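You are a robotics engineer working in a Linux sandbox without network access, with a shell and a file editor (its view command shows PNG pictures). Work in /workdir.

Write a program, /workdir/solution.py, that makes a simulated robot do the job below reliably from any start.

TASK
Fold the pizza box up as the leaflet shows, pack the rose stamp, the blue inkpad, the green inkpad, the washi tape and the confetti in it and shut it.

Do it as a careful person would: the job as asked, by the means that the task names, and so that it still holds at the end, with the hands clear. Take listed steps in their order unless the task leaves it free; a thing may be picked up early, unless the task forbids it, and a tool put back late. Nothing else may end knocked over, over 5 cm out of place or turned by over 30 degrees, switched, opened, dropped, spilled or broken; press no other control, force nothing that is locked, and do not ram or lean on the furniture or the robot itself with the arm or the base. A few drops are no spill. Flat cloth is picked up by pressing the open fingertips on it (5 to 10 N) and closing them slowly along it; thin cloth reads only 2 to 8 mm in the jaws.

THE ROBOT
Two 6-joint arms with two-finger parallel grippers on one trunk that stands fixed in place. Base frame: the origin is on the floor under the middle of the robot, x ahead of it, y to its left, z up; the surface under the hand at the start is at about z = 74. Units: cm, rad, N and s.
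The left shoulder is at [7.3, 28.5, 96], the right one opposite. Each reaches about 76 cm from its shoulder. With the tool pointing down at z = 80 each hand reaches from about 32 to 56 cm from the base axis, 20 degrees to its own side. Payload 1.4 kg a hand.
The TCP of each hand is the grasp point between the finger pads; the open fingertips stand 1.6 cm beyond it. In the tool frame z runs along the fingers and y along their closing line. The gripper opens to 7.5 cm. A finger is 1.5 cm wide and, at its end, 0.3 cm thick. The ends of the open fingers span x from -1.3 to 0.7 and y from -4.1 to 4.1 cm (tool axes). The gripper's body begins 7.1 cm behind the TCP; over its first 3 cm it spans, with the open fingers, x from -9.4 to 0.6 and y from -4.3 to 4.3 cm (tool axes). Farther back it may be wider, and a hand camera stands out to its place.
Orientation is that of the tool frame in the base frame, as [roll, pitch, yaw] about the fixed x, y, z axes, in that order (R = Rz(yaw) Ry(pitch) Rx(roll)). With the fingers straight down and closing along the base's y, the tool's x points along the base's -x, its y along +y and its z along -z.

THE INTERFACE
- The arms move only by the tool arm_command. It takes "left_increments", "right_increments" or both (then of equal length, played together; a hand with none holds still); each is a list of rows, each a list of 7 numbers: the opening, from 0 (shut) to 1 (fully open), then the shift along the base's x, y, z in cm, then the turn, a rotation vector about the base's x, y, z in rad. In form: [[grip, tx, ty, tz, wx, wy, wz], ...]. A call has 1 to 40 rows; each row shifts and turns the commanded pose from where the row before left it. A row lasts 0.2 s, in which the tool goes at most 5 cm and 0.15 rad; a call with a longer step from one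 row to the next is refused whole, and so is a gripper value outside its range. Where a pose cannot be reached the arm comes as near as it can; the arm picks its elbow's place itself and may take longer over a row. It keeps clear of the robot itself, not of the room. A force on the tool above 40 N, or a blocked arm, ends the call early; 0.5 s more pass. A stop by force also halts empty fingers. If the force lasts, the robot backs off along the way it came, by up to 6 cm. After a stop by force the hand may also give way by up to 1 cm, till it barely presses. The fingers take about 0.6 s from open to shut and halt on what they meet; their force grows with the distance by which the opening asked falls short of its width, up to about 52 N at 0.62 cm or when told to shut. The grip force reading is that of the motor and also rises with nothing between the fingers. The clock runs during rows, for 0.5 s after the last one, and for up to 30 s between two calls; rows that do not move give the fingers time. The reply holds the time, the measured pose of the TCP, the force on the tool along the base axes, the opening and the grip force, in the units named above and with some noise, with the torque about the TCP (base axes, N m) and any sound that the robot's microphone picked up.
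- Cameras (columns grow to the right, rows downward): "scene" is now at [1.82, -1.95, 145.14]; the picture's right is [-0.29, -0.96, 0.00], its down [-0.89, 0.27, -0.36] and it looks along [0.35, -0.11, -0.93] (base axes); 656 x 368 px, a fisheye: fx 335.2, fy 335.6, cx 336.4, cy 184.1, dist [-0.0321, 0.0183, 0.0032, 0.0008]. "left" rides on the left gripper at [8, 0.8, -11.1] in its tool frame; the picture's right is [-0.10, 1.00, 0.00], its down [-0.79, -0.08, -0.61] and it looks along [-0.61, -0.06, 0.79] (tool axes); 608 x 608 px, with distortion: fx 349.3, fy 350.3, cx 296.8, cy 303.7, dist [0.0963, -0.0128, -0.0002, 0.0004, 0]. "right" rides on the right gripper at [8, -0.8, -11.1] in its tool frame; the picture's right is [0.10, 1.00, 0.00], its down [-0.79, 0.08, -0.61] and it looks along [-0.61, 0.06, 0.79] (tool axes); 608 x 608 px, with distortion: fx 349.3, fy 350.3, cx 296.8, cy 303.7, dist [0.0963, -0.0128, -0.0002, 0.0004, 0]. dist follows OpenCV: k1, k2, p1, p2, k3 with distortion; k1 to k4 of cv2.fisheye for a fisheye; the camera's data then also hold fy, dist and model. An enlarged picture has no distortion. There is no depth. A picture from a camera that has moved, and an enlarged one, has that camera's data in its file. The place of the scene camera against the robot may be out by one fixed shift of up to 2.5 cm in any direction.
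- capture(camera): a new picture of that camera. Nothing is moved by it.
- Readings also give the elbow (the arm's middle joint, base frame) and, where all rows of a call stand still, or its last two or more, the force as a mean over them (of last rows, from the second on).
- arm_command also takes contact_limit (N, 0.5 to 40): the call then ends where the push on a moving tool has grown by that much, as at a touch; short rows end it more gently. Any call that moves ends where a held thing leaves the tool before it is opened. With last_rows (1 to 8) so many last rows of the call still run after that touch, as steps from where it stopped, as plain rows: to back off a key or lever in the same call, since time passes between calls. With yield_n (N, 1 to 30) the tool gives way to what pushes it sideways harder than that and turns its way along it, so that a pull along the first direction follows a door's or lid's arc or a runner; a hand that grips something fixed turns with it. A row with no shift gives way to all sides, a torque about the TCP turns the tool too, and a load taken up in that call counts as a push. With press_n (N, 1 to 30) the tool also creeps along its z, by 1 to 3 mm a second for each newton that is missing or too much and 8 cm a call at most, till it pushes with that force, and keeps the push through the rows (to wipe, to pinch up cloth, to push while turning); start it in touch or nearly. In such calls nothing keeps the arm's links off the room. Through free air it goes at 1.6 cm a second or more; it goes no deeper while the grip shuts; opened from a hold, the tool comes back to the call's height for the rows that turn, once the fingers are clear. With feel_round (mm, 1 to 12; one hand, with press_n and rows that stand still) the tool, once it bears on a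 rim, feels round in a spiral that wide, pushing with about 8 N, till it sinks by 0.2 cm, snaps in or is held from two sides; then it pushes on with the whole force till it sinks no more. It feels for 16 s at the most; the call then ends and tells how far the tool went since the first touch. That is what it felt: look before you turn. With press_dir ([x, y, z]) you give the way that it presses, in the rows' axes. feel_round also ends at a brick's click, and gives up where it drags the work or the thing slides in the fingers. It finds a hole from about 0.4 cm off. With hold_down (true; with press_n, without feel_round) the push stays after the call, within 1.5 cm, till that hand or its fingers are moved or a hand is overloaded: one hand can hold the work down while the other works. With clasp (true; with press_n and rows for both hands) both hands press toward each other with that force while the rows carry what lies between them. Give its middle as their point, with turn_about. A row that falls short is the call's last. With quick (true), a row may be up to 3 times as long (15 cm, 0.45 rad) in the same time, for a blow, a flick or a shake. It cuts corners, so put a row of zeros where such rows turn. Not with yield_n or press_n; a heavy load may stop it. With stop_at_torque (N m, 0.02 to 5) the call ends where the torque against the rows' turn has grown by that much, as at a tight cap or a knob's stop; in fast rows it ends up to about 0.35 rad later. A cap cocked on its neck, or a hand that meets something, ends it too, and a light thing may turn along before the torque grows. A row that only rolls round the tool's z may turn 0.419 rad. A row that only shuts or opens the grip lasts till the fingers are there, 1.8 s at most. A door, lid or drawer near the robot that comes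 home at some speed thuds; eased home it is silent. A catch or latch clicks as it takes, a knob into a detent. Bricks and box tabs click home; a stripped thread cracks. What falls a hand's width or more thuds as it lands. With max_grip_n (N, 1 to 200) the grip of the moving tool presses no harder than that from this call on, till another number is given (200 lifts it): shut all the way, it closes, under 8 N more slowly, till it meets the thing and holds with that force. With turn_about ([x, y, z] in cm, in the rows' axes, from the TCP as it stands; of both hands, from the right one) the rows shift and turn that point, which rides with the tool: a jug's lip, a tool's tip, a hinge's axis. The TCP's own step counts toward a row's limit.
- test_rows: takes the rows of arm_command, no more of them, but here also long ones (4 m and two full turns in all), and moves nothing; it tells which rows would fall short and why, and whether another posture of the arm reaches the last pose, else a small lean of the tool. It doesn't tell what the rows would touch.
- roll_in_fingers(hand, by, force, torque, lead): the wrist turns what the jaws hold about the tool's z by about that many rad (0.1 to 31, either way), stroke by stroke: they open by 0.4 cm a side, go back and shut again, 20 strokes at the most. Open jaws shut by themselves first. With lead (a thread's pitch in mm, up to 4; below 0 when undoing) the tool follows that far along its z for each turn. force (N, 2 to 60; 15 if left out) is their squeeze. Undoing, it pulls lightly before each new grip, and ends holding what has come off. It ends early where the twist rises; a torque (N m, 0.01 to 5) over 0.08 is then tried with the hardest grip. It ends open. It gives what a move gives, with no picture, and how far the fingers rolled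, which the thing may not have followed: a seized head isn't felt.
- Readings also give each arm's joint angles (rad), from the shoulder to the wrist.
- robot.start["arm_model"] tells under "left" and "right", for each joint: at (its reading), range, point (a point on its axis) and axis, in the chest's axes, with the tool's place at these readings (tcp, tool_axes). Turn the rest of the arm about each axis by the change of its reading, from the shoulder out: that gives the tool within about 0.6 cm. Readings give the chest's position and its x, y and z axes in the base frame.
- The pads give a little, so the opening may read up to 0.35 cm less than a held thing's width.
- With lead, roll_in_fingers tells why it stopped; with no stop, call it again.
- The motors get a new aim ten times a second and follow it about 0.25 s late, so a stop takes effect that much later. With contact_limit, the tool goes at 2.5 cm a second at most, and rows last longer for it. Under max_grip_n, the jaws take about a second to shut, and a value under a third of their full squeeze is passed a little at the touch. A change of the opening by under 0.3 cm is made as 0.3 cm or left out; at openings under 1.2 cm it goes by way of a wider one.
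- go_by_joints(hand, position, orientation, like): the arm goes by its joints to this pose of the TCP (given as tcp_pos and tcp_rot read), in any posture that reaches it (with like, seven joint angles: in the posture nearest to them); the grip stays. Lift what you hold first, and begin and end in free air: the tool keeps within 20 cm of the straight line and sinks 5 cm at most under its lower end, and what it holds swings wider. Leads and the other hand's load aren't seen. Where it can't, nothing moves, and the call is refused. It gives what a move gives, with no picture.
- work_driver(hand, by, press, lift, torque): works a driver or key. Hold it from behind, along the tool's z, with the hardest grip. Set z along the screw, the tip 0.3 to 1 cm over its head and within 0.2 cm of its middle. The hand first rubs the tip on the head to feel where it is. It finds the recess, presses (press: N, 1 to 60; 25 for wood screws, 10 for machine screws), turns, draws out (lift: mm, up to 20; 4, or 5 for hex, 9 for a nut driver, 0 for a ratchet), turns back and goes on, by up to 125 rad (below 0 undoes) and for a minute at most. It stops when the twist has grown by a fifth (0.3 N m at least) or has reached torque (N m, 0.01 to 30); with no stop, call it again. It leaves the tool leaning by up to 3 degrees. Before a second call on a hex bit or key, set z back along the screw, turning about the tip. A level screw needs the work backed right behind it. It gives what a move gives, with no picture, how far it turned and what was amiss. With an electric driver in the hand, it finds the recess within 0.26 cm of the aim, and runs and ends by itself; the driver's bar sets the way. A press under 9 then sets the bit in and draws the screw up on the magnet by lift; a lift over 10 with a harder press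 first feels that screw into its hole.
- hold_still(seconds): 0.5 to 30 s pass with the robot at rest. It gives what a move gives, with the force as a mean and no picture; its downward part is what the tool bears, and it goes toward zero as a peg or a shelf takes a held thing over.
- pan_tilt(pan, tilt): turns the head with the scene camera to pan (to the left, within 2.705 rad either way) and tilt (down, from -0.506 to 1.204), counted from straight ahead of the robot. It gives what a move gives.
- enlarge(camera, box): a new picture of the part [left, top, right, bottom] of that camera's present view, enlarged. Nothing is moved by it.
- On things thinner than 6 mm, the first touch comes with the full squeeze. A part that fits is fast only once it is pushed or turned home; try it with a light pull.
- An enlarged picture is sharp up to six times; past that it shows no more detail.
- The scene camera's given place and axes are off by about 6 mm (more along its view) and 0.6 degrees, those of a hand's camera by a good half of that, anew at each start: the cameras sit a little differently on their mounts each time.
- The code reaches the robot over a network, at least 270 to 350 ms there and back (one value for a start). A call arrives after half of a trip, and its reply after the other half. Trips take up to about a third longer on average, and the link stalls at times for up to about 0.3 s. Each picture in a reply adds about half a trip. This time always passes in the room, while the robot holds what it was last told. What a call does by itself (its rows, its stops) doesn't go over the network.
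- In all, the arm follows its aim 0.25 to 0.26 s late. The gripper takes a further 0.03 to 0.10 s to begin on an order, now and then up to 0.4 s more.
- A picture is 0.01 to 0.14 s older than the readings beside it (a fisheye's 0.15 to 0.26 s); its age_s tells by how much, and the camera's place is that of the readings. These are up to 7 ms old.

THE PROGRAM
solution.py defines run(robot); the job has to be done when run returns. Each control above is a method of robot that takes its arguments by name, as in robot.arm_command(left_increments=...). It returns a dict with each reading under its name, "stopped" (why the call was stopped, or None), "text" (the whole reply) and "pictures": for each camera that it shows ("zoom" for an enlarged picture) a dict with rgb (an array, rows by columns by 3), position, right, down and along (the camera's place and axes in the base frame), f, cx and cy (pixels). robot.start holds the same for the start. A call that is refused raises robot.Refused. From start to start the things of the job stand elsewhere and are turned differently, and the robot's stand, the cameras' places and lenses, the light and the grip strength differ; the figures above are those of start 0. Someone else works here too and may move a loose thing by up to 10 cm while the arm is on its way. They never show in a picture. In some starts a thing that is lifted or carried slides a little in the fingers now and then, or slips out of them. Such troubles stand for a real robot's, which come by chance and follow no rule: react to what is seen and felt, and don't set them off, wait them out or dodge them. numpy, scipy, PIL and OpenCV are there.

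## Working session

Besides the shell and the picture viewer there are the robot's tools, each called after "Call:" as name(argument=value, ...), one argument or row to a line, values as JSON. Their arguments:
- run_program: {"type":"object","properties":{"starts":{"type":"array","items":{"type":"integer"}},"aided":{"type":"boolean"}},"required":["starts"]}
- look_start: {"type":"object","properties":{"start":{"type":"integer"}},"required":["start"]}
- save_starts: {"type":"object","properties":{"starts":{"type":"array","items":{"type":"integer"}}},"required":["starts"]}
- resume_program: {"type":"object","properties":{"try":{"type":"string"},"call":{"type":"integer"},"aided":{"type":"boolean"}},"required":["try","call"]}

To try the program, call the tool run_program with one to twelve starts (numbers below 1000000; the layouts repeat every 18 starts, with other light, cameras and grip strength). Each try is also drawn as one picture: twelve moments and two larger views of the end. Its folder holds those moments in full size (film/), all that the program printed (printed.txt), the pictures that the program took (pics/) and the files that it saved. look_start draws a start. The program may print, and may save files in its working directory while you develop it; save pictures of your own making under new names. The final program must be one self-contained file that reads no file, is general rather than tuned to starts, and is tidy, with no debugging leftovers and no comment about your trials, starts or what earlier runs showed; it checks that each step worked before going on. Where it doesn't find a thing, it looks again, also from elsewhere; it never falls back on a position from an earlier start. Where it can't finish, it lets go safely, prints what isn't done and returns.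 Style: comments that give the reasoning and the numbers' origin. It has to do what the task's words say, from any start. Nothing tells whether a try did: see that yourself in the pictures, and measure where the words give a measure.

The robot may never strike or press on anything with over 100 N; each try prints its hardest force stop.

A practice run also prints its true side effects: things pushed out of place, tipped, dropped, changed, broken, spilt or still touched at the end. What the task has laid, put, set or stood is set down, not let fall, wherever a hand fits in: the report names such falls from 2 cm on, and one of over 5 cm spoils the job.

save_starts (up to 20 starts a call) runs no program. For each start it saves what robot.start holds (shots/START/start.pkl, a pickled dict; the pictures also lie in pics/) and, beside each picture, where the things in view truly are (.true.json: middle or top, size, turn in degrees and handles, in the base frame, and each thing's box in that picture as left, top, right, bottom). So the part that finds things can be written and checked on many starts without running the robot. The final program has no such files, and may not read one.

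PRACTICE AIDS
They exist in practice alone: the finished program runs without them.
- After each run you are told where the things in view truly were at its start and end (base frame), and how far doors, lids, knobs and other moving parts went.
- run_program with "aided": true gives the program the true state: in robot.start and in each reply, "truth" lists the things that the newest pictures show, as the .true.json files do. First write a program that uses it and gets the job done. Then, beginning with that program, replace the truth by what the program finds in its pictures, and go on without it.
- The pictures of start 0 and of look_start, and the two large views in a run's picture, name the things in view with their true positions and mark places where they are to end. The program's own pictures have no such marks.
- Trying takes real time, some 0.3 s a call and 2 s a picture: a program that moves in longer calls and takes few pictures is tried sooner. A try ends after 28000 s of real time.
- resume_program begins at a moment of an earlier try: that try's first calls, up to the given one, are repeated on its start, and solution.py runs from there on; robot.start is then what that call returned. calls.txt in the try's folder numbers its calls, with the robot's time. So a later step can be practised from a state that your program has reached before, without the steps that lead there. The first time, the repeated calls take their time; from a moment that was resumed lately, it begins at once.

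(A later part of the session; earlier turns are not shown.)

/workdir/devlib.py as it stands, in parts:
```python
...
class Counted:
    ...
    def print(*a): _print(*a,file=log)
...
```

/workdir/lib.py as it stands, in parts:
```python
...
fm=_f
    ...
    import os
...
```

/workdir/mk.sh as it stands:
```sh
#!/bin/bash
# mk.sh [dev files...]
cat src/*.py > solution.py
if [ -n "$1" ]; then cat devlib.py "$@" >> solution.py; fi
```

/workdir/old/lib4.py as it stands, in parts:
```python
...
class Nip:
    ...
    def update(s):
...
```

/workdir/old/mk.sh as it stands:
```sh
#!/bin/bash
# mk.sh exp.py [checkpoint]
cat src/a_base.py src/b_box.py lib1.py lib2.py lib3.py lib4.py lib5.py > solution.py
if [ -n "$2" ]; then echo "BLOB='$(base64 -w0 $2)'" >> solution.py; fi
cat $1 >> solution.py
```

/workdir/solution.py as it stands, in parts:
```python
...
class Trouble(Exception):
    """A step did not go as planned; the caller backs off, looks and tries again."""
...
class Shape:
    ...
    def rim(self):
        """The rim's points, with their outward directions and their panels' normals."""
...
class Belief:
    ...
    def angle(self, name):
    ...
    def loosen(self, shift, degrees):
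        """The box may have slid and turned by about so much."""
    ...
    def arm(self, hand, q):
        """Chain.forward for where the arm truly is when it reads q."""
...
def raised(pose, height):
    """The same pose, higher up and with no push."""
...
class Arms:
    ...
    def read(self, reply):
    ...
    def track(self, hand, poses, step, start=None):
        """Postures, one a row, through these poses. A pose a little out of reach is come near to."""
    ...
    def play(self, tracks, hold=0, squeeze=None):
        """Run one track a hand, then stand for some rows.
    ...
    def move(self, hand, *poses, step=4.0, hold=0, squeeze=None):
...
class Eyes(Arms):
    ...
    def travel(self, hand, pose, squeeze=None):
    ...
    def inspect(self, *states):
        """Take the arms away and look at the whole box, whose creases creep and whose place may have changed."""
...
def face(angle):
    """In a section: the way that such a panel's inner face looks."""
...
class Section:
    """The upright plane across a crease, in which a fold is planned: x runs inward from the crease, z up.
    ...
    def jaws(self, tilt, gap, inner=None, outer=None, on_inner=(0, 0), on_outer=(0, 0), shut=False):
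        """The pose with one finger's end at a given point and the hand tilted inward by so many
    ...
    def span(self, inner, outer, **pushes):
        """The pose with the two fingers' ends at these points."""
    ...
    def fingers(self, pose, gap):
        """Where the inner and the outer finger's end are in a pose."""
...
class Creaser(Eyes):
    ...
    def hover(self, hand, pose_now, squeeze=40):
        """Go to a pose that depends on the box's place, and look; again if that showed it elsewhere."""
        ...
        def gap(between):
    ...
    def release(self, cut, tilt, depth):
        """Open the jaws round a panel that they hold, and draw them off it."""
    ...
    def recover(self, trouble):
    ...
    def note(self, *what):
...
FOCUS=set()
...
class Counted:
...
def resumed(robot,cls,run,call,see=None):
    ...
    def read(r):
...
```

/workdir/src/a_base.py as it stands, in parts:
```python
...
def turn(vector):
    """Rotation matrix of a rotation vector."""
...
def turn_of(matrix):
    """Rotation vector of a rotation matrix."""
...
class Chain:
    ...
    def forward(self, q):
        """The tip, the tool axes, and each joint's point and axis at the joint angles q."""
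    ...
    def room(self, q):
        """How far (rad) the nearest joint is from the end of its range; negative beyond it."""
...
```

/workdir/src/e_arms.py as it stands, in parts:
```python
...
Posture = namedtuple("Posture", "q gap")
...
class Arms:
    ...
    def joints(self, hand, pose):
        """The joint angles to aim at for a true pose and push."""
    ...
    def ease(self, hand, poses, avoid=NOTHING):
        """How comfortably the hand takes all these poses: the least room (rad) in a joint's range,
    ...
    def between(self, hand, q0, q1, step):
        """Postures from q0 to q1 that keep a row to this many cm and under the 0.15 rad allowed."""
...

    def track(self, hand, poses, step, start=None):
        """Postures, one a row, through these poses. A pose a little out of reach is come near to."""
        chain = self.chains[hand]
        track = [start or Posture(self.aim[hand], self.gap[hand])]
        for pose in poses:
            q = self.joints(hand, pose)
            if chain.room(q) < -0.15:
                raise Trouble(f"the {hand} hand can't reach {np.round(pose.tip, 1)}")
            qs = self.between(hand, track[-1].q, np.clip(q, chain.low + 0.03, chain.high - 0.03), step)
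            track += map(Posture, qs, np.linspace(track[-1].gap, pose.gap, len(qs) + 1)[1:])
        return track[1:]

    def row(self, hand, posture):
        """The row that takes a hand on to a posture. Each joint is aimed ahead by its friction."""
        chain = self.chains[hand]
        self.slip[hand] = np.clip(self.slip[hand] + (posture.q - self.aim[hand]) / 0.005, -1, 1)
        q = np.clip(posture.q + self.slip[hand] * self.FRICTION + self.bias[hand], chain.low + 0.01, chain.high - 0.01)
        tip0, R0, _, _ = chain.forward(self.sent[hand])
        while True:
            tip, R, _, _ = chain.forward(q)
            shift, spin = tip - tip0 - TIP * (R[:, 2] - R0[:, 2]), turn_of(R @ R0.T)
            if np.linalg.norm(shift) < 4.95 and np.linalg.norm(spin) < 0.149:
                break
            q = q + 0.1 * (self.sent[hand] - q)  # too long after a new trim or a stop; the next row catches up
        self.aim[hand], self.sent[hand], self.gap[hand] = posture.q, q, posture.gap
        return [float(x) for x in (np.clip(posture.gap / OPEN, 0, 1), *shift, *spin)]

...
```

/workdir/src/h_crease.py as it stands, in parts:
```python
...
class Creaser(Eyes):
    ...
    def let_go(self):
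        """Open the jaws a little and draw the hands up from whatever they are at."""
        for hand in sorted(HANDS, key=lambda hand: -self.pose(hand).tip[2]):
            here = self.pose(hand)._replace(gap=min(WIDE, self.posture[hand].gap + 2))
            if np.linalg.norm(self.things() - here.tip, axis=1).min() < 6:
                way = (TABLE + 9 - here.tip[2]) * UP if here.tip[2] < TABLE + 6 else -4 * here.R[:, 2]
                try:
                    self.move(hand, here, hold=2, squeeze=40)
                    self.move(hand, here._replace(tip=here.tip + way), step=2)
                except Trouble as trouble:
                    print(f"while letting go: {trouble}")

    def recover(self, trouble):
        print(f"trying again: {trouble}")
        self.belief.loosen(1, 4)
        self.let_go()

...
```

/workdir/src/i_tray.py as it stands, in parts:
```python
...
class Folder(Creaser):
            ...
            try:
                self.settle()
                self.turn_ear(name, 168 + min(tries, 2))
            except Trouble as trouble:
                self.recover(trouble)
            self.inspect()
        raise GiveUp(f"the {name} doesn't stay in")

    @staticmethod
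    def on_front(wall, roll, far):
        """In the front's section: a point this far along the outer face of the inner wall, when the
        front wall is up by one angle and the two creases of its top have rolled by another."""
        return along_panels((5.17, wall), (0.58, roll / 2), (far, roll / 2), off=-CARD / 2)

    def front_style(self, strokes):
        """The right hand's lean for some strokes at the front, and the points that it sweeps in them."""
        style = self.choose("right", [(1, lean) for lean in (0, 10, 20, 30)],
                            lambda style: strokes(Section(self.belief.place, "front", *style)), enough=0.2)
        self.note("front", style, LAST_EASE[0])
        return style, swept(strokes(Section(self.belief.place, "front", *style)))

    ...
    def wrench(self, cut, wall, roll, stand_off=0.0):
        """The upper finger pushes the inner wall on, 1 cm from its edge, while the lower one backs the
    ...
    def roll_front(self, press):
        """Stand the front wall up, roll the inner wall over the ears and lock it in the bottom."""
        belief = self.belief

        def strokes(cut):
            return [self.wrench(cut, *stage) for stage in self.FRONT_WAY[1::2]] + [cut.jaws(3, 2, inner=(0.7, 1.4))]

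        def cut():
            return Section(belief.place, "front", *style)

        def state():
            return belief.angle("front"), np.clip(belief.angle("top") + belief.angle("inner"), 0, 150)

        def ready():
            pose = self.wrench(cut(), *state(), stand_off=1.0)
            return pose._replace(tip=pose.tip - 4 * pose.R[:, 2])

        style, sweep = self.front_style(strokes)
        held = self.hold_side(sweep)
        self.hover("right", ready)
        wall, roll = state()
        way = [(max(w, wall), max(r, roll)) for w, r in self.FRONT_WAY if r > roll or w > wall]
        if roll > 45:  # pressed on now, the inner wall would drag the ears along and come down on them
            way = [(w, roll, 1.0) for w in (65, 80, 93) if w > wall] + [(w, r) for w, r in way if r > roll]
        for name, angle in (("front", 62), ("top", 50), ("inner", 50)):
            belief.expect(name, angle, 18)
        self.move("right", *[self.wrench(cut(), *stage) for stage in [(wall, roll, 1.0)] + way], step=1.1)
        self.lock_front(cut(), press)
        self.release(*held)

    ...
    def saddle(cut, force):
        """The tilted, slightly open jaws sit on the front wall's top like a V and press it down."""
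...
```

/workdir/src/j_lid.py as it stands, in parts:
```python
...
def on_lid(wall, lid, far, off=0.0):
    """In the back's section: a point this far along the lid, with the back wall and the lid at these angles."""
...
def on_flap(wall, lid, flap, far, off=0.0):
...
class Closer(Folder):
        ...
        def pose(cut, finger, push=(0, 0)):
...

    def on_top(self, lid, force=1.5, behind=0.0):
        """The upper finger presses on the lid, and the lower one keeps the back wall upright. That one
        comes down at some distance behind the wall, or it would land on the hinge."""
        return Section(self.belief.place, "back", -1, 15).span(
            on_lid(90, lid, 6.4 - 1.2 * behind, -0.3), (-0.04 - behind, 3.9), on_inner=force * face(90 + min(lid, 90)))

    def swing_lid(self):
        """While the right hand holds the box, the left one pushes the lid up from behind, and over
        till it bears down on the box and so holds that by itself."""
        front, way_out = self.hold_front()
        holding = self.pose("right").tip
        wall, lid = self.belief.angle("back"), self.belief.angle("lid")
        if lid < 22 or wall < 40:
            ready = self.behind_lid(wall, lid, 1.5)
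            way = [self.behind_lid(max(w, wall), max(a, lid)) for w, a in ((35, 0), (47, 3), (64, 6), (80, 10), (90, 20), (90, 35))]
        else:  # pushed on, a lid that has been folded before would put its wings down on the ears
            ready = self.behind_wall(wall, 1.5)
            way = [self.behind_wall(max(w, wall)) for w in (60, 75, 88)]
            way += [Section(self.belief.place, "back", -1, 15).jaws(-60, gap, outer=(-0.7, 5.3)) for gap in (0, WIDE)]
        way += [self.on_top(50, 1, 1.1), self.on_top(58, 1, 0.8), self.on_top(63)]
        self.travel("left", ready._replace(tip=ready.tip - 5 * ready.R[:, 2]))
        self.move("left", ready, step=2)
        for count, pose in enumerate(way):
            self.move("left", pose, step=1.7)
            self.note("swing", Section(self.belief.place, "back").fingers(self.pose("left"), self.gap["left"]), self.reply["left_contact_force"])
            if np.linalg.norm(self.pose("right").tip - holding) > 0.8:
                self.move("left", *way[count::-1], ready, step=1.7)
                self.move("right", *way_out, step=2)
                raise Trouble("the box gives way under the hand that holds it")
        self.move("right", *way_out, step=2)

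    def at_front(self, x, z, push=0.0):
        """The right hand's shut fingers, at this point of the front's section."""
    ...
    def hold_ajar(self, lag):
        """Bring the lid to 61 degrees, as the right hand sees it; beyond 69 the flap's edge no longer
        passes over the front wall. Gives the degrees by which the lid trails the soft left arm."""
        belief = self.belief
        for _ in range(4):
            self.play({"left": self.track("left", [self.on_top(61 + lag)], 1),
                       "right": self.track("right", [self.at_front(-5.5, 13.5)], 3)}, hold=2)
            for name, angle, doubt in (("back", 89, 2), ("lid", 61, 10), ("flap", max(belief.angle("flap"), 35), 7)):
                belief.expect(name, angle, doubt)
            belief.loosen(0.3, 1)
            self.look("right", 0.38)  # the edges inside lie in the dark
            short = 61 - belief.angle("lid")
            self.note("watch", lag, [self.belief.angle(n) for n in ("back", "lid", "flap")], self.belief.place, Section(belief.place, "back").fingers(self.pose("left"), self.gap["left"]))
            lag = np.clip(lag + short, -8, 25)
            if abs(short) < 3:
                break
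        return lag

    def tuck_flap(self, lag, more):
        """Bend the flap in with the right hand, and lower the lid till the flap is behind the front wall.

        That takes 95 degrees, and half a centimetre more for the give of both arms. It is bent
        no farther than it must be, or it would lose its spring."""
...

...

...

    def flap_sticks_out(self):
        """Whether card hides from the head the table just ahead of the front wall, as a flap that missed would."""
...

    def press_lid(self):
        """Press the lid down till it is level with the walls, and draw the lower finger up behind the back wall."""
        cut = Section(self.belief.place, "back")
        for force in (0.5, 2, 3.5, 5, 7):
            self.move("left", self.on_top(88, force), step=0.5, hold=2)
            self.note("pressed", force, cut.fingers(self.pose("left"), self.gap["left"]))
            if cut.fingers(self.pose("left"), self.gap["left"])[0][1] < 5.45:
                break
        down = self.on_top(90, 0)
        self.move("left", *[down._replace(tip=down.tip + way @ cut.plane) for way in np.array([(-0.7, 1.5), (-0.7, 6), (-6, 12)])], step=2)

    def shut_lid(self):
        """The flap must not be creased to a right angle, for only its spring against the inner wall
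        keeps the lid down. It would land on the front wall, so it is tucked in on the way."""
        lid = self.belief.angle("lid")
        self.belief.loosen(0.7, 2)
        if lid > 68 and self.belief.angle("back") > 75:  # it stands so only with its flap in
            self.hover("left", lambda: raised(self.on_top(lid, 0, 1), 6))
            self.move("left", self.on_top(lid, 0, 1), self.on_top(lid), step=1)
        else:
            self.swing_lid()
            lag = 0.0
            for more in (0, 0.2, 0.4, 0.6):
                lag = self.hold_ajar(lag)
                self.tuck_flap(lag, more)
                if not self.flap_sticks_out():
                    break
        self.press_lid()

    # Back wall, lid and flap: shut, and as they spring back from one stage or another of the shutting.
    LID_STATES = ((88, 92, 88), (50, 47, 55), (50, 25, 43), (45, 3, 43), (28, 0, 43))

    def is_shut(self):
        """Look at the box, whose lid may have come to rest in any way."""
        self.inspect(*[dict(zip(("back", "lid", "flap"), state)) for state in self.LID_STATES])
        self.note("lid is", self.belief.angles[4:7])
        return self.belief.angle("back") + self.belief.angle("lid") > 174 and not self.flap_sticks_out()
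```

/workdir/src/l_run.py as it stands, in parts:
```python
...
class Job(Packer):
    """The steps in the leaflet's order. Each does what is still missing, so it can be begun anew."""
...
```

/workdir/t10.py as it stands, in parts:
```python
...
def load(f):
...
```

```bash
cd /workdir && python - <<'EOF'
p='src/j_lid.py'; s=open(p).read()
old=s[s.index("    def on_top(self"):s.index('    def swing_lid(self):')]
new='''    def on_top(self, lid, force=1.5, behind=0.0, backing=0.0):
        """The upper finger presses on the lid, and the lower one backs the back wall with some force. That
        one comes down at some distance behind the wall, or it would land on the hinge."""
        return Section(self.belief.place, "back", -1, 15).span(
            on_lid(90, lid, 6.4 - 1.2 * behind, -0.3), (-0.04 - behind, 3.9),
            on_inner=force * face(90 + min(lid, 90)), on_outer=(backing, 0))

'''
s=s.replace(old,new)
s=s.replace('''        passes over the front wall. Gives the degrees by which the lid trails the soft left arm."""''','''        passes over the front wall. Gives the degrees by which the lid trails the soft left arm.

        The lower finger is brought up against the wall, lest the box slide once it has been seen."""''')
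s=s.replace("[self.on_top(61 + lag)], 1),","[self.on_top(60 + lag, backing=2)], 1),").replace('short = 61 - belief','short = 60 - belief').replace("Bring the lid to 61","Bring the lid to 60").replace('("lid", 61, 10)','("lid", 60, 10)')
s=s.replace('("flap", max(belief.angle("flap"), 35), 7)','("flap", 48, 10)')
s=s.replace("self.on_top(58, 1, 0.8), self.on_top(63)]","self.on_top(57, 1, 0.8), self.on_top(61)]")
old=s[s.index("    def tuck_flap(self"):s.index('    def flap_sticks_out(self):')]
new='''    def bend_flap(self, lag, more):
        """Bend the flap in with the right hand. To clear the front wall takes 95 degrees; it is bent
        only some 10 farther, or it would lose its spring."""
        wall, lid, flap = (self.belief.angle(name) for name in ("back", "lid", "flap"))

        def guide(lid, flap, push, stand_off=0.35):
            x, z = on_flap(wall, lid, flap, 3.2, -stand_off)
            return self.at_front(14.12 - x, z, push)

        self.move("right", guide(lid, flap - 8, 0, 3), guide(lid, flap, 0, 1.2), step=2)
        self.move("right", guide(lid, 70, 0.7), guide(lid + 2, 85, 1.4), guide(64, 103, 2, 0.35 - more), step=0.7, hold=1)
        self.note("guide", Section(self.belief.place, "front").fingers(self.pose("right"), 0)[0])

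    def lower_lid(self, lag, more):
        """Lower the lid while the right hand keeps the flap's edge behind the front wall."""
        for lid, x, z, push in ((64, 1.7, 7.5, 2.2), (69, 1.6, 6.9, 2.2), (76, 1.4, 6.4, 2.2), (82, 0.65, 6.2, 1)):
            self.play({"left": self.track("left", [self.on_top(lid + lag, backing=push)], 0.5),
                       "right": self.track("right", [self.at_front(x + more, z, push)], 0.5)}, hold=1)
            self.note("tuck", lid, Section(self.belief.place, "front").fingers(self.pose("right"), 0)[0], Section(self.belief.place, "back").fingers(self.pose("left"), self.gap["left"]))
        self.move("right", self.at_front(-2, 6.5), self.at_front(-7, 9), step=2)

'''
s=s.replace(old,new).replace("def bend_flap(self, lag, more)","def bend_flap(self, more)")
old=s[s.index("    def press_lid(self"):s.index('    # Back wall, lid and flap: shut')]
new='''    def press_lid(self):
        """Press the lid down till it is level with the walls. False if it stays 1.4 cm or more
        higher under the finger, as it does with the flap's edge caught on the front wall."""
        for force in (0.5, 2, 3.5, 5, 7):
            self.move("left", self.on_top(88, force), step=0.5, hold=2)
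            high = Section(self.belief.place, "back").fingers(self.pose("left"), self.gap["left"])[0][1] - 5.3
            self.note("pressed", force, high)
            if high < 0.25 or (force > 1 and high > 1.4):
                break
        return high < 1.4

    def shut_lid(self):
        """The flap must not be creased to a right angle, for only its spring against the inner wall
        keeps the lid down. It would land on the front wall, so it is tucked in on the way."""
        lid = self.belief.angle("back") + self.belief.angle("lid") - 90
        flap_out = lid < 66
        self.belief.loosen(0.7, 2)
        if flap_out:
            self.swing_lid()
        else:
            self.hover("left", lambda: raised(self.on_top(lid, 0, 1), 6))
            self.move("left", self.on_top(lid, 0, 1), self.on_top(lid), step=1)
            self.travel("right", self.at_front(-7, 9))
        lag = 0.0
        for more in (0, 0.15, 0.3, 0.45, 0.6, 0.6):
            if flap_out:
                lag = self.hold_ajar(lag)
                self.bend_flap(more)
            elif self.press_lid():
                break
            self.lower_lid(lag, more)
            flap_out = self.flap_sticks_out()
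        down, plane = self.on_top(90, 0), Section(self.belief.place, "back").plane
        self.move("left", *[down._replace(tip=down.tip + way @ plane) for way in np.array([(-0.7, 2), (-0.7, 6), (-6, 12)])], step=2)

'''
s=s.replace(old,new)
s=s.replace("LID_STATES = ((88, 92, 88), (50, 47, 55)","LID_STATES = ((88, 92, 92), (87, 75, 92), (50, 47, 55)")
open(p,'w').write(s)

p='src/i_tray.py'; s=open(p).read()
old=s[s.index("        self.lock_front(cut(), press)"):s.index('    @staticmethod\n    def saddle')]
new='''        for more in range(3):
            self.lock_front(cut(), press + more)
            if "click" in self.heard:
                break
            self.move("right", *[self.wrench(cut(), *stage) for stage in self.FRONT_WAY[-3:]], step=1.1)
        self.move("right", self.saddle(cut(), 0), cut().jaws(-45, 2.2, inner=(-1, 6.3)), cut().jaws(-45, 2.2, inner=(-5, 7.5)), step=2.5)
        self.release(*held)

    def lock_front(self, cut, press):
        """Squeeze the inner wall upright, let its tabs sink into their slots and press them home."""
        def log(what):
            self.note(what, self.posture["right"].gap, cut.fingers(self.pose("right"), self.posture["right"].gap), self.reply["right_contact_force"], self.heard)
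        # The tabs have to be scraped along the bottom, which takes a hard squeeze low down.
        log("rolled")
        self.move("right", cut.span((2.3, 1.4), (-0.3, 1.4), on_inner=(-2, -press)), step=1, hold=2, squeeze=45)
        log("low")
        self.move("right", cut.jaws(2, 0.74, inner=(0.66, 1.4), shut=True), hold=5)
        log("shut")
        if not 0.55 < self.posture["right"].gap < 0.95:  # the double wall is 0.74 cm thick
            raise Trouble("the inner wall doesn't go down")
        # The squeeze holds the tabs up, and let go at once they would skid out over the slots' rim.
        # So the inner finger goes on leaning on the wall, and strokes it downward, as the jaws open.
        finger, _ = cut.fingers(self.pose("right"), 0.72)
        leaning = cut.jaws(3, 1.4, inner=finger, on_inner=(-4.5, -5))
        self.move("right", leaning._replace(gap=0), hold=1)
        self.move("right", leaning, hold=5)
        log("leaning")
        self.move("right", cut.jaws(8, 1.4, inner=finger, on_inner=(-8, -9), on_outer=(3, 0)), step=0.3, hold=2)
        log("stroked")
        self.move("right", cut.jaws(2, 1.4, inner=finger), cut.jaws(2, 2.4, inner=finger + (0.8, -0.3)), cut.jaws(-10, 2.4, inner=(1.4, 4.2)),
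                  raised(self.saddle(cut, 0), 0.7), step=1.5, squeeze=40)
        log("off")
        for force in (4, 7, 10):
            if self.heard.count("click") < 2:
                self.move("right", self.saddle(cut, force), step=0.5, hold=2)
                log(f"press {force}")
        self.move("right", self.saddle(cut, 0), raised(self.saddle(cut, 0), 0.7), step=1)

'''
s=s.replace(old,new); open(p,'w').write(s)
EOF
ls runs/084_start1/ck*; cat > x6.py <<'EOF'
@guarded
def run(robot):
    j=resumed(robot,Job,RUN,CALL)
    FOCUS.update({'front','top','inner'})
    j.heard=''
    try: j.roll_front(5)
    except Trouble as t: j.recover(t)
    j.inspect(); j.note('front is',j.belief.angles[1:4],j.heard)
EOF
cat > rs.sh <<'EOF'
#!/bin/bash
# rs.sh devfile run call
echo "RUN,CALL='$2',$3" > w/args.py; ./mk.sh w/args.py $1; python -c "import ast;ast.parse(open('solution.py').read())"; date
EOF
chmod +x rs.sh; ./rs.sh x6.py 084_start1 348
```

```text
runs/084_start1/ck100.pkl
runs/084_start1/ck111.pkl
runs/084_start1/ck122.pkl
runs/084_start1/ck131.pkl
runs/084_start1/ck142.pkl
runs/084_start1/ck153.pkl
runs/084_start1/ck163.pkl
runs/084_start1/ck174.pkl
runs/084_start1/ck185.pkl
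runs/084_start1/ck194.pkl
runs/084_start1/ck211.pkl
runs/084_start1/ck228.pkl
runs/084_start1/ck245.pkl
runs/084_start1/ck262.pkl
runs/084_start1/ck282.pkl
runs/084_start1/ck306.pkl
runs/084_start1/ck324.pkl
runs/084_start1/ck348.pkl
runs/084_start1/ck37.pkl
runs/084_start1/ck371.pkl
runs/084_start1/ck394.pkl
runs/084_start1/ck417.pkl
runs/084_start1/ck435.pkl
runs/084_start1/ck453.pkl
runs/084_start1/ck476.pkl
runs/084_start1/ck48.pkl
runs/084_start1/ck59.pkl
runs/084_start1/ck70.pkl
runs/084_start1/ck81.pkl
runs/084_start1/ck90.pkl
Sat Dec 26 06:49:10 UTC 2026
```

Call:
resume_program(
  try="084_start1",
  call=348,
  aided=true,
)

```text
start 1: the program ran to its end; ended at 913 s after 32 calls; force stops 0; side effects: none; picture: runs/085_start1/film.png
truly, at the start (base frame, cm): pizza box middle [47.9, 20.4, 74.1], turned -9.0 degrees; rose stamp middle [43.2, -22.5, 75.4], turned 89.0 degrees; blue inkpad middle [36.1, -21.9, 75.3], turned 80.0 degrees; green inkpad middle [36.8, -14.7, 75.3], turned 87.0 degrees; washi tape middle [44.0, -15.4, 75.3], turned 84.0 degrees; confetti middle [50.8, -19.9, 75.4], turned 84.0 degrees; gift goods tray middle [43.6, -19.1, 74.6], turned 84.0 degrees; pizza box left front ear middle [35.8, 12.5, 74.1], turned to -0.0 degrees (shut 90.0, open 0.0); pizza box inner wall middle [45.4, 5.3, 74.1], turned to -0.0 degrees (shut 90.0, open 0.0); pizza box left side middle [37.3, 22.1, 74.1], turned to -0.0 degrees (shut 90.0, open 0.0); pizza box wall top middle [45.9, 8.0, 74.1], turned to -0.0 degrees (shut 90.0, open 0.0); pizza box front wall middle [46.3, 10.9, 74.1], turned to -0.0 degrees (shut 90.0, open 0.0); pizza box left back ear middle [38.8, 31.6, 74.1], turned to 0.0 degrees (shut 90.0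, open 0.0); pizza box right front ear middle [56.9, 9.1, 74.1], turned to -0.0 degrees (shut 90.0, open 0.0); pizza box back wall middle [49.4, 29.9, 74.1], turned to -0.0 degrees (shut 90.0, open 0.0); pizza box right side middle [58.4, 18.7, 74.1], turned to -0.0 degrees (shut 90.0, open 0.0)
truly, at the end (base frame, cm): pizza box middle [47.5, -27.3, 76.6], turned -14.0 degrees; rose stamp middle [43.2, -22.5, 75.4], turned 89.0 degrees; pizza box inside top [47.5, -27.2, 76.7], turned -14.0 degrees; blue inkpad middle [36.1, -21.9, 75.3], turned 80.0 degrees; green inkpad middle [36.8, -14.7, 75.3], turned 87.0 degrees; washi tape middle [44.0, -15.3, 75.3], turned 84.0 degrees; pizza box wall top middle [44.9, -37.3, 81.0], turned to 21.9 degrees (shut 90.0, open 0.0); pizza box inner wall middle [45.4, -35.4, 82.8], turned to 69.8 degrees (shut 90.0, open 0.0); pizza box left front ear middle [40.3, -32.6, 79.6], turned to 88.0 degrees (shut 90.0, open 0.0); pizza box front wall middle [45.4, -35.7, 78.7], turned to 52.0 degrees (shut 90.0, open 0.0); pizza box left side middle [39.1, -25.2, 79.1], turned to 80.1 degrees (shut 90.0, open 0.0); pizza box right front ear middle [51.2, -35.4, 79.7], turned to 87.1 degrees (shut 90.0, open 0.0); pizza box left back ear middle [43.5, -18.4, 79.5], turned to 70.3 degrees (shut 90.0, open 0.0); pizza box right side middle [55.7, -29.4, 79.3], turned to 81.4 degrees (shut 90.0, open 0.0); folded cream t-shirt middle [61.2, -45.5, 77.1], turned -89.0 degrees; gift goods tray middle [43.6, -19.1, 74.6], turned 84.0 degrees
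truly, parts that move: pizza box left front ear turns from 90 (shut) to 0 (open) degrees: -0 at the start, -6.4 to 167.5 on the way, 88 at the end; pizza box inner wall turns from 90 (shut) to 0 (open) degrees: -0 at the start, -0.1 to 120.3 on the way, 69.8 at the end; pizza box left side turns from 90 (shut) to 0 (open) degrees: -0 at the start, -0 to 139.2 on the way, 80.1 at the end; pizza box wall top turns from 90 (shut) to 0 (open) degrees: -0 at the start, -5.7 to 99.6 on the way, 21.9 at the end; pizza box front wall turns from 90 (shut) to 0 (open) degrees: -0 at the start, -1.5 to 90.5 on the way, 52 at the end; pizza box left back ear turns from 90 (shut) to 0 (open) degrees: 0 at the start, -6.4 to 167 on the way, 70.3 at the end; pizza box right front ear turns from 90 (shut) to 0 (open) degrees: -0 at the start, -9.1 to 164.7 on the way, 87.1 at the end; pizza box back wall turns from 90 (shut) to 0 (open) degrees: -0 at the start, -1.2 to 1.2 on the way, 0 at the end
```

```bash
cd /workdir; cut -c1-250 runs/085_start1/log.txt
```

```text
853/351 front [1 10] 0.32 |  [42 13.9 -5] z74.1
853/351 style sideL [1 33 3.2 -12] 0.14 |  [42 13.9 -5] z74.1
   see#1 left True [158 216 82] {'inner': -16, 'top': 18} [-0.8 0.2 0.8]
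865/355 pinch 0.16 -12 [] 33 | inner=70 front=51 top=14 [42 14 -4] z74.1
   see#2 left True [99 132 52] {'inner': -16, 'top': 18} [-0.7 0.2 0.3]
   see#3 right True [112 130 67] {'inner': -16, 'top': 18} [-0.5 0 0.2]
878/361 rolled 3.01 [[1.49 1.58] [-1.52 1.74]] [-6.3 -6.6 0.1]  | inner=112 front=89 top=56 [42.2 13.9 -5] z74.1
880/362 low 2.71 [[0.99 0.37] [-1.71 0.51]] [2.1 2.6 4.7]  | inner=115 front=90 top=61 [42.2 13.9 -5] z74.1
882/363 shut 0.72 [[0.89 1.47] [0.18 1.48]] [1 -0.2 -1.4]  | inner=120 front=90 top=59 [42.3 14 -4] z74.3
886/365 leaning 1.45 [[0.38 0.85] [-1.07 0.95]] [0 2.9 3.7]  | inner=118 front=90 top=62 [42.2 13.9 -5] z74.1
trying again: the right hand can't reach [41.2  7.1 75.6]
while letting go: the right hand can't reach [40.8  4.5 83. ]
   see#4 scene False [0 367 -129] {'top': 28, 'inner': -20, 'front': 10, 'sideL': 9, 'earBL': 18} [-5.8 41.2 10.2]
   see#5 scene False [202 394 53] {'top': 28, 'inner': -20, 'front': 10, 'sideL': 9, 'earBL': 18} [0.9 -0.3 0.2]
   see#6 scene True [220 387 79] {'top': 9, 'inner': -27, 'earFL': -9, 'front': -16, 'earFR': -8, 'sideR': -11} [0.7 -0.4 1.2]
908/380 front is [36.36 31.02 42.66]  | inner=70 front=52 top=22 [47.5 -27.3 -14] z76.6
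```

```bash
cd /workdir && python - <<'EOF'
p='src/e_arms.py'; s=open(p).read()
old=s[s.index("    def track(self"):s.index('    def row(self')]
new='''    def nearest(self, hand, pose):
        """The joint angles to aim at for a pose. At the end of a joint's range the hand turns about
        its tip, which keeps its place if it can."""
        chain = self.chains[hand]
        for _ in range(12):
            q = self.joints(hand, pose)
            within = np.clip(q, chain.low + 0.03, chain.high - 0.03)
            if np.abs(q - within).max() < 0.003:
                break
            pose = pose._replace(R=chain.forward(within)[1] @ chain.forward(q)[1].T @ pose.R)
        return within

    def track(self, hand, poses, step, beyond=0.25):
        """Postures, one a row, through these poses, which may lie so many rad beyond a joint's range."""
        track = [Posture(self.aim[hand], self.gap[hand])]
        for pose in poses:
            if self.chains[hand].room(self.joints(hand, pose)) < -beyond:
                raise Trouble(f"the {hand} hand can't reach {np.round(pose.tip, 1)}")
            qs = self.between(hand, track[-1].q, self.nearest(hand, pose), step)
            track += map(Posture, qs, np.linspace(track[-1].gap, pose.gap, len(qs) + 1)[1:])
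        return track[1:]

'''
s=s.replace(old,new); open(p,'w').write(s)
p='src/h_crease.py'; s=open(p).read()
old=s[s.index("                try:\n                    self.move(hand, here, hold=2, squeeze=40)"):s.index('    def recover(self')]
new='''                rising = [here._replace(tip=here.tip + share * way) for share in (0.25, 0.5, 0.75, 1)]
                for poses in ([here], rising, rising[-1:]):
                    try:
                        self.play({hand: self.track(hand, poses, 2, beyond=math.pi)}, hold=2, squeeze=40)
                    except Trouble as trouble:
                        print(f"while letting go: {trouble}")

'''
s=s.replace(old,new); open(p,'w').write(s)
p='src/i_tray.py'; s=open(p).read()
s=s.replace("for stage in self.FRONT_WAY[1::2]] + [cut.jaws(3, 2, inner=(0.7, 1.4))]","for stage in self.FRONT_WAY[1::2]] + [cut.jaws(6, 2, inner=(0.7, 1.4), on_inner=(-5, 0))]")
s=s.replace("cut.jaws(8, 1.4, inner=finger, on_inner=(-8, -9), on_outer=(3, 0))","cut.jaws(7, 1.4, inner=finger, on_inner=(-8, -9), on_outer=(3, 0))")
open(p,'w').write(s)
EOF
grep -n "start=" src/*.py | head; cat > t17.py <<'EOF'
exec(open('lib.py').read())
st=pickle.load(open('shots/0/start.pkl','rb'))
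class R: start=st
j=Job(R()); j.note=lambda *a:None
print(j.chains['right'].low,j.chains['right'].high)
for place in ((40,15,-.03),(42,14,-.08),(41,19,-.03),(43,20,-.1),(38,12,0)):
    out=[]
    for lean in (0,10,20,30):
        cut=Section(place,'front',1,lean)
        ps=[cut.jaws(3,1.4,inner=(.66,1.4),on_inner=(-4.5,-5)),cut.jaws(7,1.4,inner=(.66,1.4),on_inner=(-8,-9),on_outer=(3,0)),j.saddle(cut,10),j.wrench(cut,40,10)]
        out.append([round(j.ease('right',[p]),2) for p in ps])
    print(place,fm(out))
cut=Section((42,14,-.08),'front',1,0)
for h in (0,4,8,12):
    p=raised(cut.jaws(3,1.4,inner=(.66,1.4)),h); q=j.nearest('right',p); t,Rr,_,_=j.belief.arm('right',q)
    print(h,fm(j.joints('right',p)),fm(t-p.tip),fm(turn_of(Rr@p.R.T)))
EOF
python t17.py
```

```text
[-2.58 -1.54  0.39 -1.54  0.03 -2.06] [3.02 2.06 3.05 1.54 3.11 2.06]
(40, 15, -0.03) [[-0.23 -0.32 0.72 0.57] [0.33 0.06 0.7 0.56] [0.58 0.44 0.57 0.54] [0.4 0.41 0.41 0.42]]
(42, 14, -0.08) [[-0.26 -0.35 0.72 0.57] [0.29 -0.13 0.7 0.56] [0.55 0.4 0.64 0.54] [0.51 0.54 0.5 0.47]]
(41, 19, -0.03) [[-0.52 -0.62 0.72 0.57] [-0.29 -0.4 0.7 0.56] [0.18 -0.18 0.63 0.54] [0.48 0.4 0.47 0.47]]
(43, 20, -0.1) [[-0.66 -0.77 0.72 0.57] [-0.44 -0.55 0.7 0.56] [-0.24 -0.35 0.67 0.54] [0.25 -0.16 0.57 0.51]]
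(38, 12, 0) [[0.29 0.14 0.72 0.56] [0.53 0.42 0.68 0.56] [0.45 0.43 0.44 0.43] [0.32 0.3 0.3 0.3]]
0 [0.75 1.53 0.11 1.53 1.61 0.84] [-0 0 -0] [0.92 -0.98 -0]
4 [0.75 1.48 0.07 1.62 1.61 0.84] [-0 0 -0] [0.9 -0.95 -0]
8 [0.75 1.44 -0 1.73 1.61 0.84] [-0 0 -0] [0.89 -0.94 -0]
12 [0.75 1.41 -0.09 1.85 1.61 0.84] [-0 0 -0] [0.88 -0.93 -0]
```

```bash
cd /workdir && python - <<'EOF'
p='src/e_arms.py'; s=open(p).read()
old=s[s.index("    def nearest(self"):s.index('    def track(self')]
new='''    def nearest(self, hand, pose):
        """The joint angles to aim at for a pose. Where the shoulder, elbow or wrist would pass
        its range, the hand leans about its tip, which so keeps its place."""
        chain, q = self.chains[hand], self.joints(hand, pose)
        low, high, axis = chain.low + 0.03, chain.high - 0.03, chain.forward(q)[3][1]
        for lean in sorted(np.arange(-25, 26) * 0.02, key=abs):
            leaned = self.joints(hand, pose._replace(R=turn(lean * axis) @ pose.R))
            if ((low <= leaned) & (leaned <= high))[1:4].all():
                return np.clip(leaned, low, high)
        return np.clip(q, low, high)

'''
s=s.replace(old,new); open(p,'w').write(s)
p='src/i_tray.py'; s=open(p).read()
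s=s.replace("for lean in (0, 10, 20, 30)],\n                            lambda style","for lean in (0, 10, 20, 28, 35)],\n                            lambda style")
open(p,'w').write(s)
EOF
python t17.py | tail -4; ./rs.sh x6.py 084_start1 348
```

```text
0 [0.75 1.53 0.11 1.53 1.61 0.84] [-0 0 0] [0.05 -0.06 -0]
4 [0.75 1.48 0.07 1.62 1.61 0.84] [-0 0 0] [0.07 -0.07 -0]
8 [0.75 1.44 -0 1.73 1.61 0.84] [-0 0 0] [0.1 -0.1 -0]
12 [0.75 1.41 -0.09 1.85 1.61 0.84] [-0 0 0] [0.12 -0.13 -0]
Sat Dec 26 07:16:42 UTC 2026
```

Call:
resume_program(
  try="084_start1",
  call=348,
  aided=true,
)

```text
start 1: the program ran to its end; ended at 992 s after 61 calls; force stops 0; side effects: none; picture: runs/086_start1/film.png
truly, at the start (base frame, cm): pizza box middle [47.9, 20.4, 74.1], turned -9.0 degrees; rose stamp middle [43.2, -22.5, 75.4], turned 89.0 degrees; blue inkpad middle [36.1, -21.9, 75.3], turned 80.0 degrees; green inkpad middle [36.8, -14.7, 75.3], turned 87.0 degrees; washi tape middle [44.0, -15.4, 75.3], turned 84.0 degrees; confetti middle [50.8, -19.9, 75.4], turned 84.0 degrees; gift goods tray middle [43.6, -19.1, 74.6], turned 84.0 degrees; pizza box left front ear middle [35.8, 12.5, 74.1], turned to -0.0 degrees (shut 90.0, open 0.0); pizza box inner wall middle [45.4, 5.3, 74.1], turned to -0.0 degrees (shut 90.0, open 0.0); pizza box left side middle [37.3, 22.1, 74.1], turned to -0.0 degrees (shut 90.0, open 0.0); pizza box wall top middle [45.9, 8.0, 74.1], turned to -0.0 degrees (shut 90.0, open 0.0); pizza box front wall middle [46.3, 10.9, 74.1], turned to -0.0 degrees (shut 90.0, open 0.0); pizza box left back ear middle [38.8, 31.6, 74.1], turned to 0.0 degrees (shut 90.0, open 0.0); pizza box right front ear middle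 [56.9, 9.1, 74.1], turned to -0.0 degrees (shut 90.0, open 0.0); pizza box back wall middle [49.4, 29.9, 74.1], turned to -0.0 degrees (shut 90.0, open 0.0); pizza box right side middle [58.4, 18.7, 74.1], turned to -0.0 degrees (shut 90.0, open 0.0)
truly, at the end (base frame, cm): pizza box middle [48.8, -5.7, 74.9], turned -9.0 degrees; rose stamp middle [43.2, -22.5, 75.4], turned 89.0 degrees; pizza box inside top [48.8, -5.6, 75.0], turned -9.0 degrees; blue inkpad middle [36.1, -21.9, 75.3], turned 80.0 degrees; green inkpad middle [36.8, -14.7, 75.3], turned 87.0 degrees; washi tape middle [44.0, -15.4, 75.3], turned 84.0 degrees; confetti middle [50.8, -19.9, 75.4], turned 84.0 degrees; folded cream t-shirt middle [61.2, -45.5, 77.1], turned -89.0 degrees; gift goods tray middle [43.6, -19.1, 74.6], turned 84.0 degrees; folded cream t-shirt middle [61.5, -45.1, 75.0], turned -91.0 degrees
truly, parts that move: pizza box left front ear turns from 90 (shut) to 0 (open) degrees: -0 at the start, -0 to 89.9 on the way, 89.6 at the end; pizza box inner wall turns from 90 (shut) to 0 (open) degrees: -0 at the start, -0 to 119.8 on the way, 114.4 at the end; pizza box left side turns from 90 (shut) to 0 (open) degrees: -0 at the start, -0 to 91.7 on the way, 89 at the end; pizza box wall top turns from 90 (shut) to 0 (open) degrees: -0 at the start, -0 to 61.6 on the way, 49.2 at the end; pizza box front wall turns from 90 (shut) to 0 (open) degrees: -0 at the start, -0 to 90.5 on the way, 89.3 at the end; pizza box left back ear turns from 90 (shut) to 0 (open) degrees: 0 at the start, -7.1 to 87.4 on the way, -7.1 at the end; pizza box right front ear turns from 90 (shut) to 0 (open) degrees: -0 at the start, -0 to 89.9 on the way, 89.6 at the end; pizza box back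 wall turns from 90 (shut) to 0 (open) degrees: -0 at the start, -3.9 to 0.6 on the way, -3.9 at the end
```

```bash
cd /workdir; cut -c1-220 runs/086_start1/log.txt | tail -n +6
```

```text
   see#3 right True [96 111 56] {'inner': -16, 'top': 18} [-0.6 0.1 1]
879/361 rolled 2.98 [[1.55 1.83] [-1.43 1.98]] [4 4.5 0.1]  | inner=111 front=89 top=56 [42.4 13.7 -5] z74.1
881/362 low 2.68 [[0.94 0.5] [-1.74 0.65]] [2.5 1.4 5.5]  | inner=115 front=90 top=62 [42.4 13.7 -5] z74.1
883/363 shut 0.72 [[0.79 1.17] [0.07 1.19]] [-0.3 -1.4 -0.7]  | inner=120 front=90 top=60 [42.4 13.9 -4] z74.2
887/365 leaning 1.45 [[0.3 0.77] [-1.15 0.87]] [0.7 4.5 4]  | inner=119 front=90 top=60 [42.4 13.8 -5] z74.1
889/366 stroked 1.44 [[0.3 0.44] [-1.12 0.65]] [-0.2 1.6 7]  | inner=118 front=90 top=61 [42.4 13.7 -5] z74.1
893/367 off 2.18 [[1.18 5.12] [-0.49 3.73]] [2.2 1.1 -0.4]  | inner=98 front=87 top=40 [42.3 13.7 -5] z74.4
896/368 press 4 2.16 [[1 4.64] [-0.67 3.28]] [-0.4 0.4 2.4]  | inner=95 front=87 top=44 [42.3 13.7 -5] z74.1
899/369 press 7 2.18 [[0.97 4.4] [-0.72 3.03]] [-0.1 0.9 5.8]  | inner=95 front=87 top=48 [42.3 13.7 -5] z74.1
901/370 press 10 2.2 [[0.86 4.19] [-0.85 2.81]] [1.5 3.1 8.6]  | inner=94 front=87 top=50 [42.3 13.7 -5] z74.1
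907/372 rolled 2.99 [[1.24 1.49] [-1.75 1.68]] [-5.3 -4.5 1.6]  | inner=113 front=90 top=58 [42.4 13.7 -5] z74.1
909/373 low 2.69 [[0.87 0.49] [-1.82 0.64]] [1.6 1.9 4.9]  | inner=115 front=90 top=62 [42.4 13.7 -5] z74.1
911/374 shut 0.72 [[0.8 1.19] [0.08 1.21]] [-1.1 -2.9 0.3]  | inner=119 front=90 top=61 [42.4 13.8 -5] z74.3
915/376 leaning 1.45 [[0.22 0.55] [-1.22 0.66]] [-3 -0.3 3.3]  | inner=118 front=90 top=62 [42.3 13.7 -6] z74.1
917/377 stroked 1.45 [[0.21 0.43] [-1.22 0.64]] [0.3 2.2 7]  | inner=118 front=90 top=62 [42.3 13.7 -6] z74.1
921/378 off 2.2 [[1.16 5.08] [-0.54 3.68]] [3.8 4.3 -3.9]  | inner=101 front=87 top=40 [42.2 13.6 -6] z74.4
926/380 press 4 2.17 [[0.87 4.55] [-0.81 3.17]] [-0.6 1.3 3]  | inner=95 front=87 top=45 [42.2 13.5 -6] z74.1
928/381 press 7 2.19 [[0.85 4.31] [-0.86 2.94]] [0.4 1.4 6.2]  | inner=95 front=87 top=48 [42.2 13.5 -6] z74.1
931/382 press 10 2.21 [[0.75 4.11] [-0.98 2.74]] [1 1.3 8.4]  | inner=94 front=87 top=50 [42.2 13.5 -6] z74.1
937/384 rolled 3.01 [[1.26 1.46] [-1.74 1.62]] [-4.4 -5.3 1.4]  | inner=112 front=90 top=57 [42.2 13.5 -5] z74.1
939/385 low 2.72 [[0.8 0.44] [-1.92 0.58]] [1.3 2.6 6.2]  | inner=115 front=90 top=60 [42.2 13.5 -5] z74.1
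941/386 shut 0.72 [[0.63 1.36] [-0.09 1.38]] [-3.1 -4.4 -2.6]  | inner=119 front=90 top=61 [42.3 13.6 -5] z74.5
945/388 leaning 1.44 [[-0.08 0.73] [-1.52 0.83]] [-0.9 3 3.2]  | inner=118 front=90 top=61 [42.2 13.4 -6] z74.1
947/389 stroked 1.44 [[-0.08 0.44] [-1.51 0.66]] [-1.5 1.8 6.4]  | inner=118 front=90 top=62 [42.2 13.4 -6] z74.1
951/390 off 2.23 [[1.02 4.87] [-0.71 3.46]] [2.4 3.3 -2.7]  | inner=102 front=88 top=40 [42.2 13.4 -6] z74.4
956/392 press 4 2.18 [[0.72 4.41] [-0.97 3.04]] [-1.3 -0.2 4.7]  | inner=102 front=88 top=41 [42.2 13.3 -6] z74.1
958/393 press 7 2.19 [[0.72 4.31] [-0.99 2.94]] [3.1 2.8 5.2]  | inner=100 front=88 top=42 [42.2 13.3 -6] z74.1
961/394 press 10 2.22 [[0.63 4.11] [-1.1 2.73]] [-1.2 0.6 7.2]  | inner=97 front=87 top=46 [42.2 13.3 -6] z74.1
   see#4 scene False [14 340 -110]  [-7 19.6 5]
988/409 front is [50.1 43.1 57.53]  | inner=97 front=87 top=46 [48.8 -5.7 -9] z74.9
```

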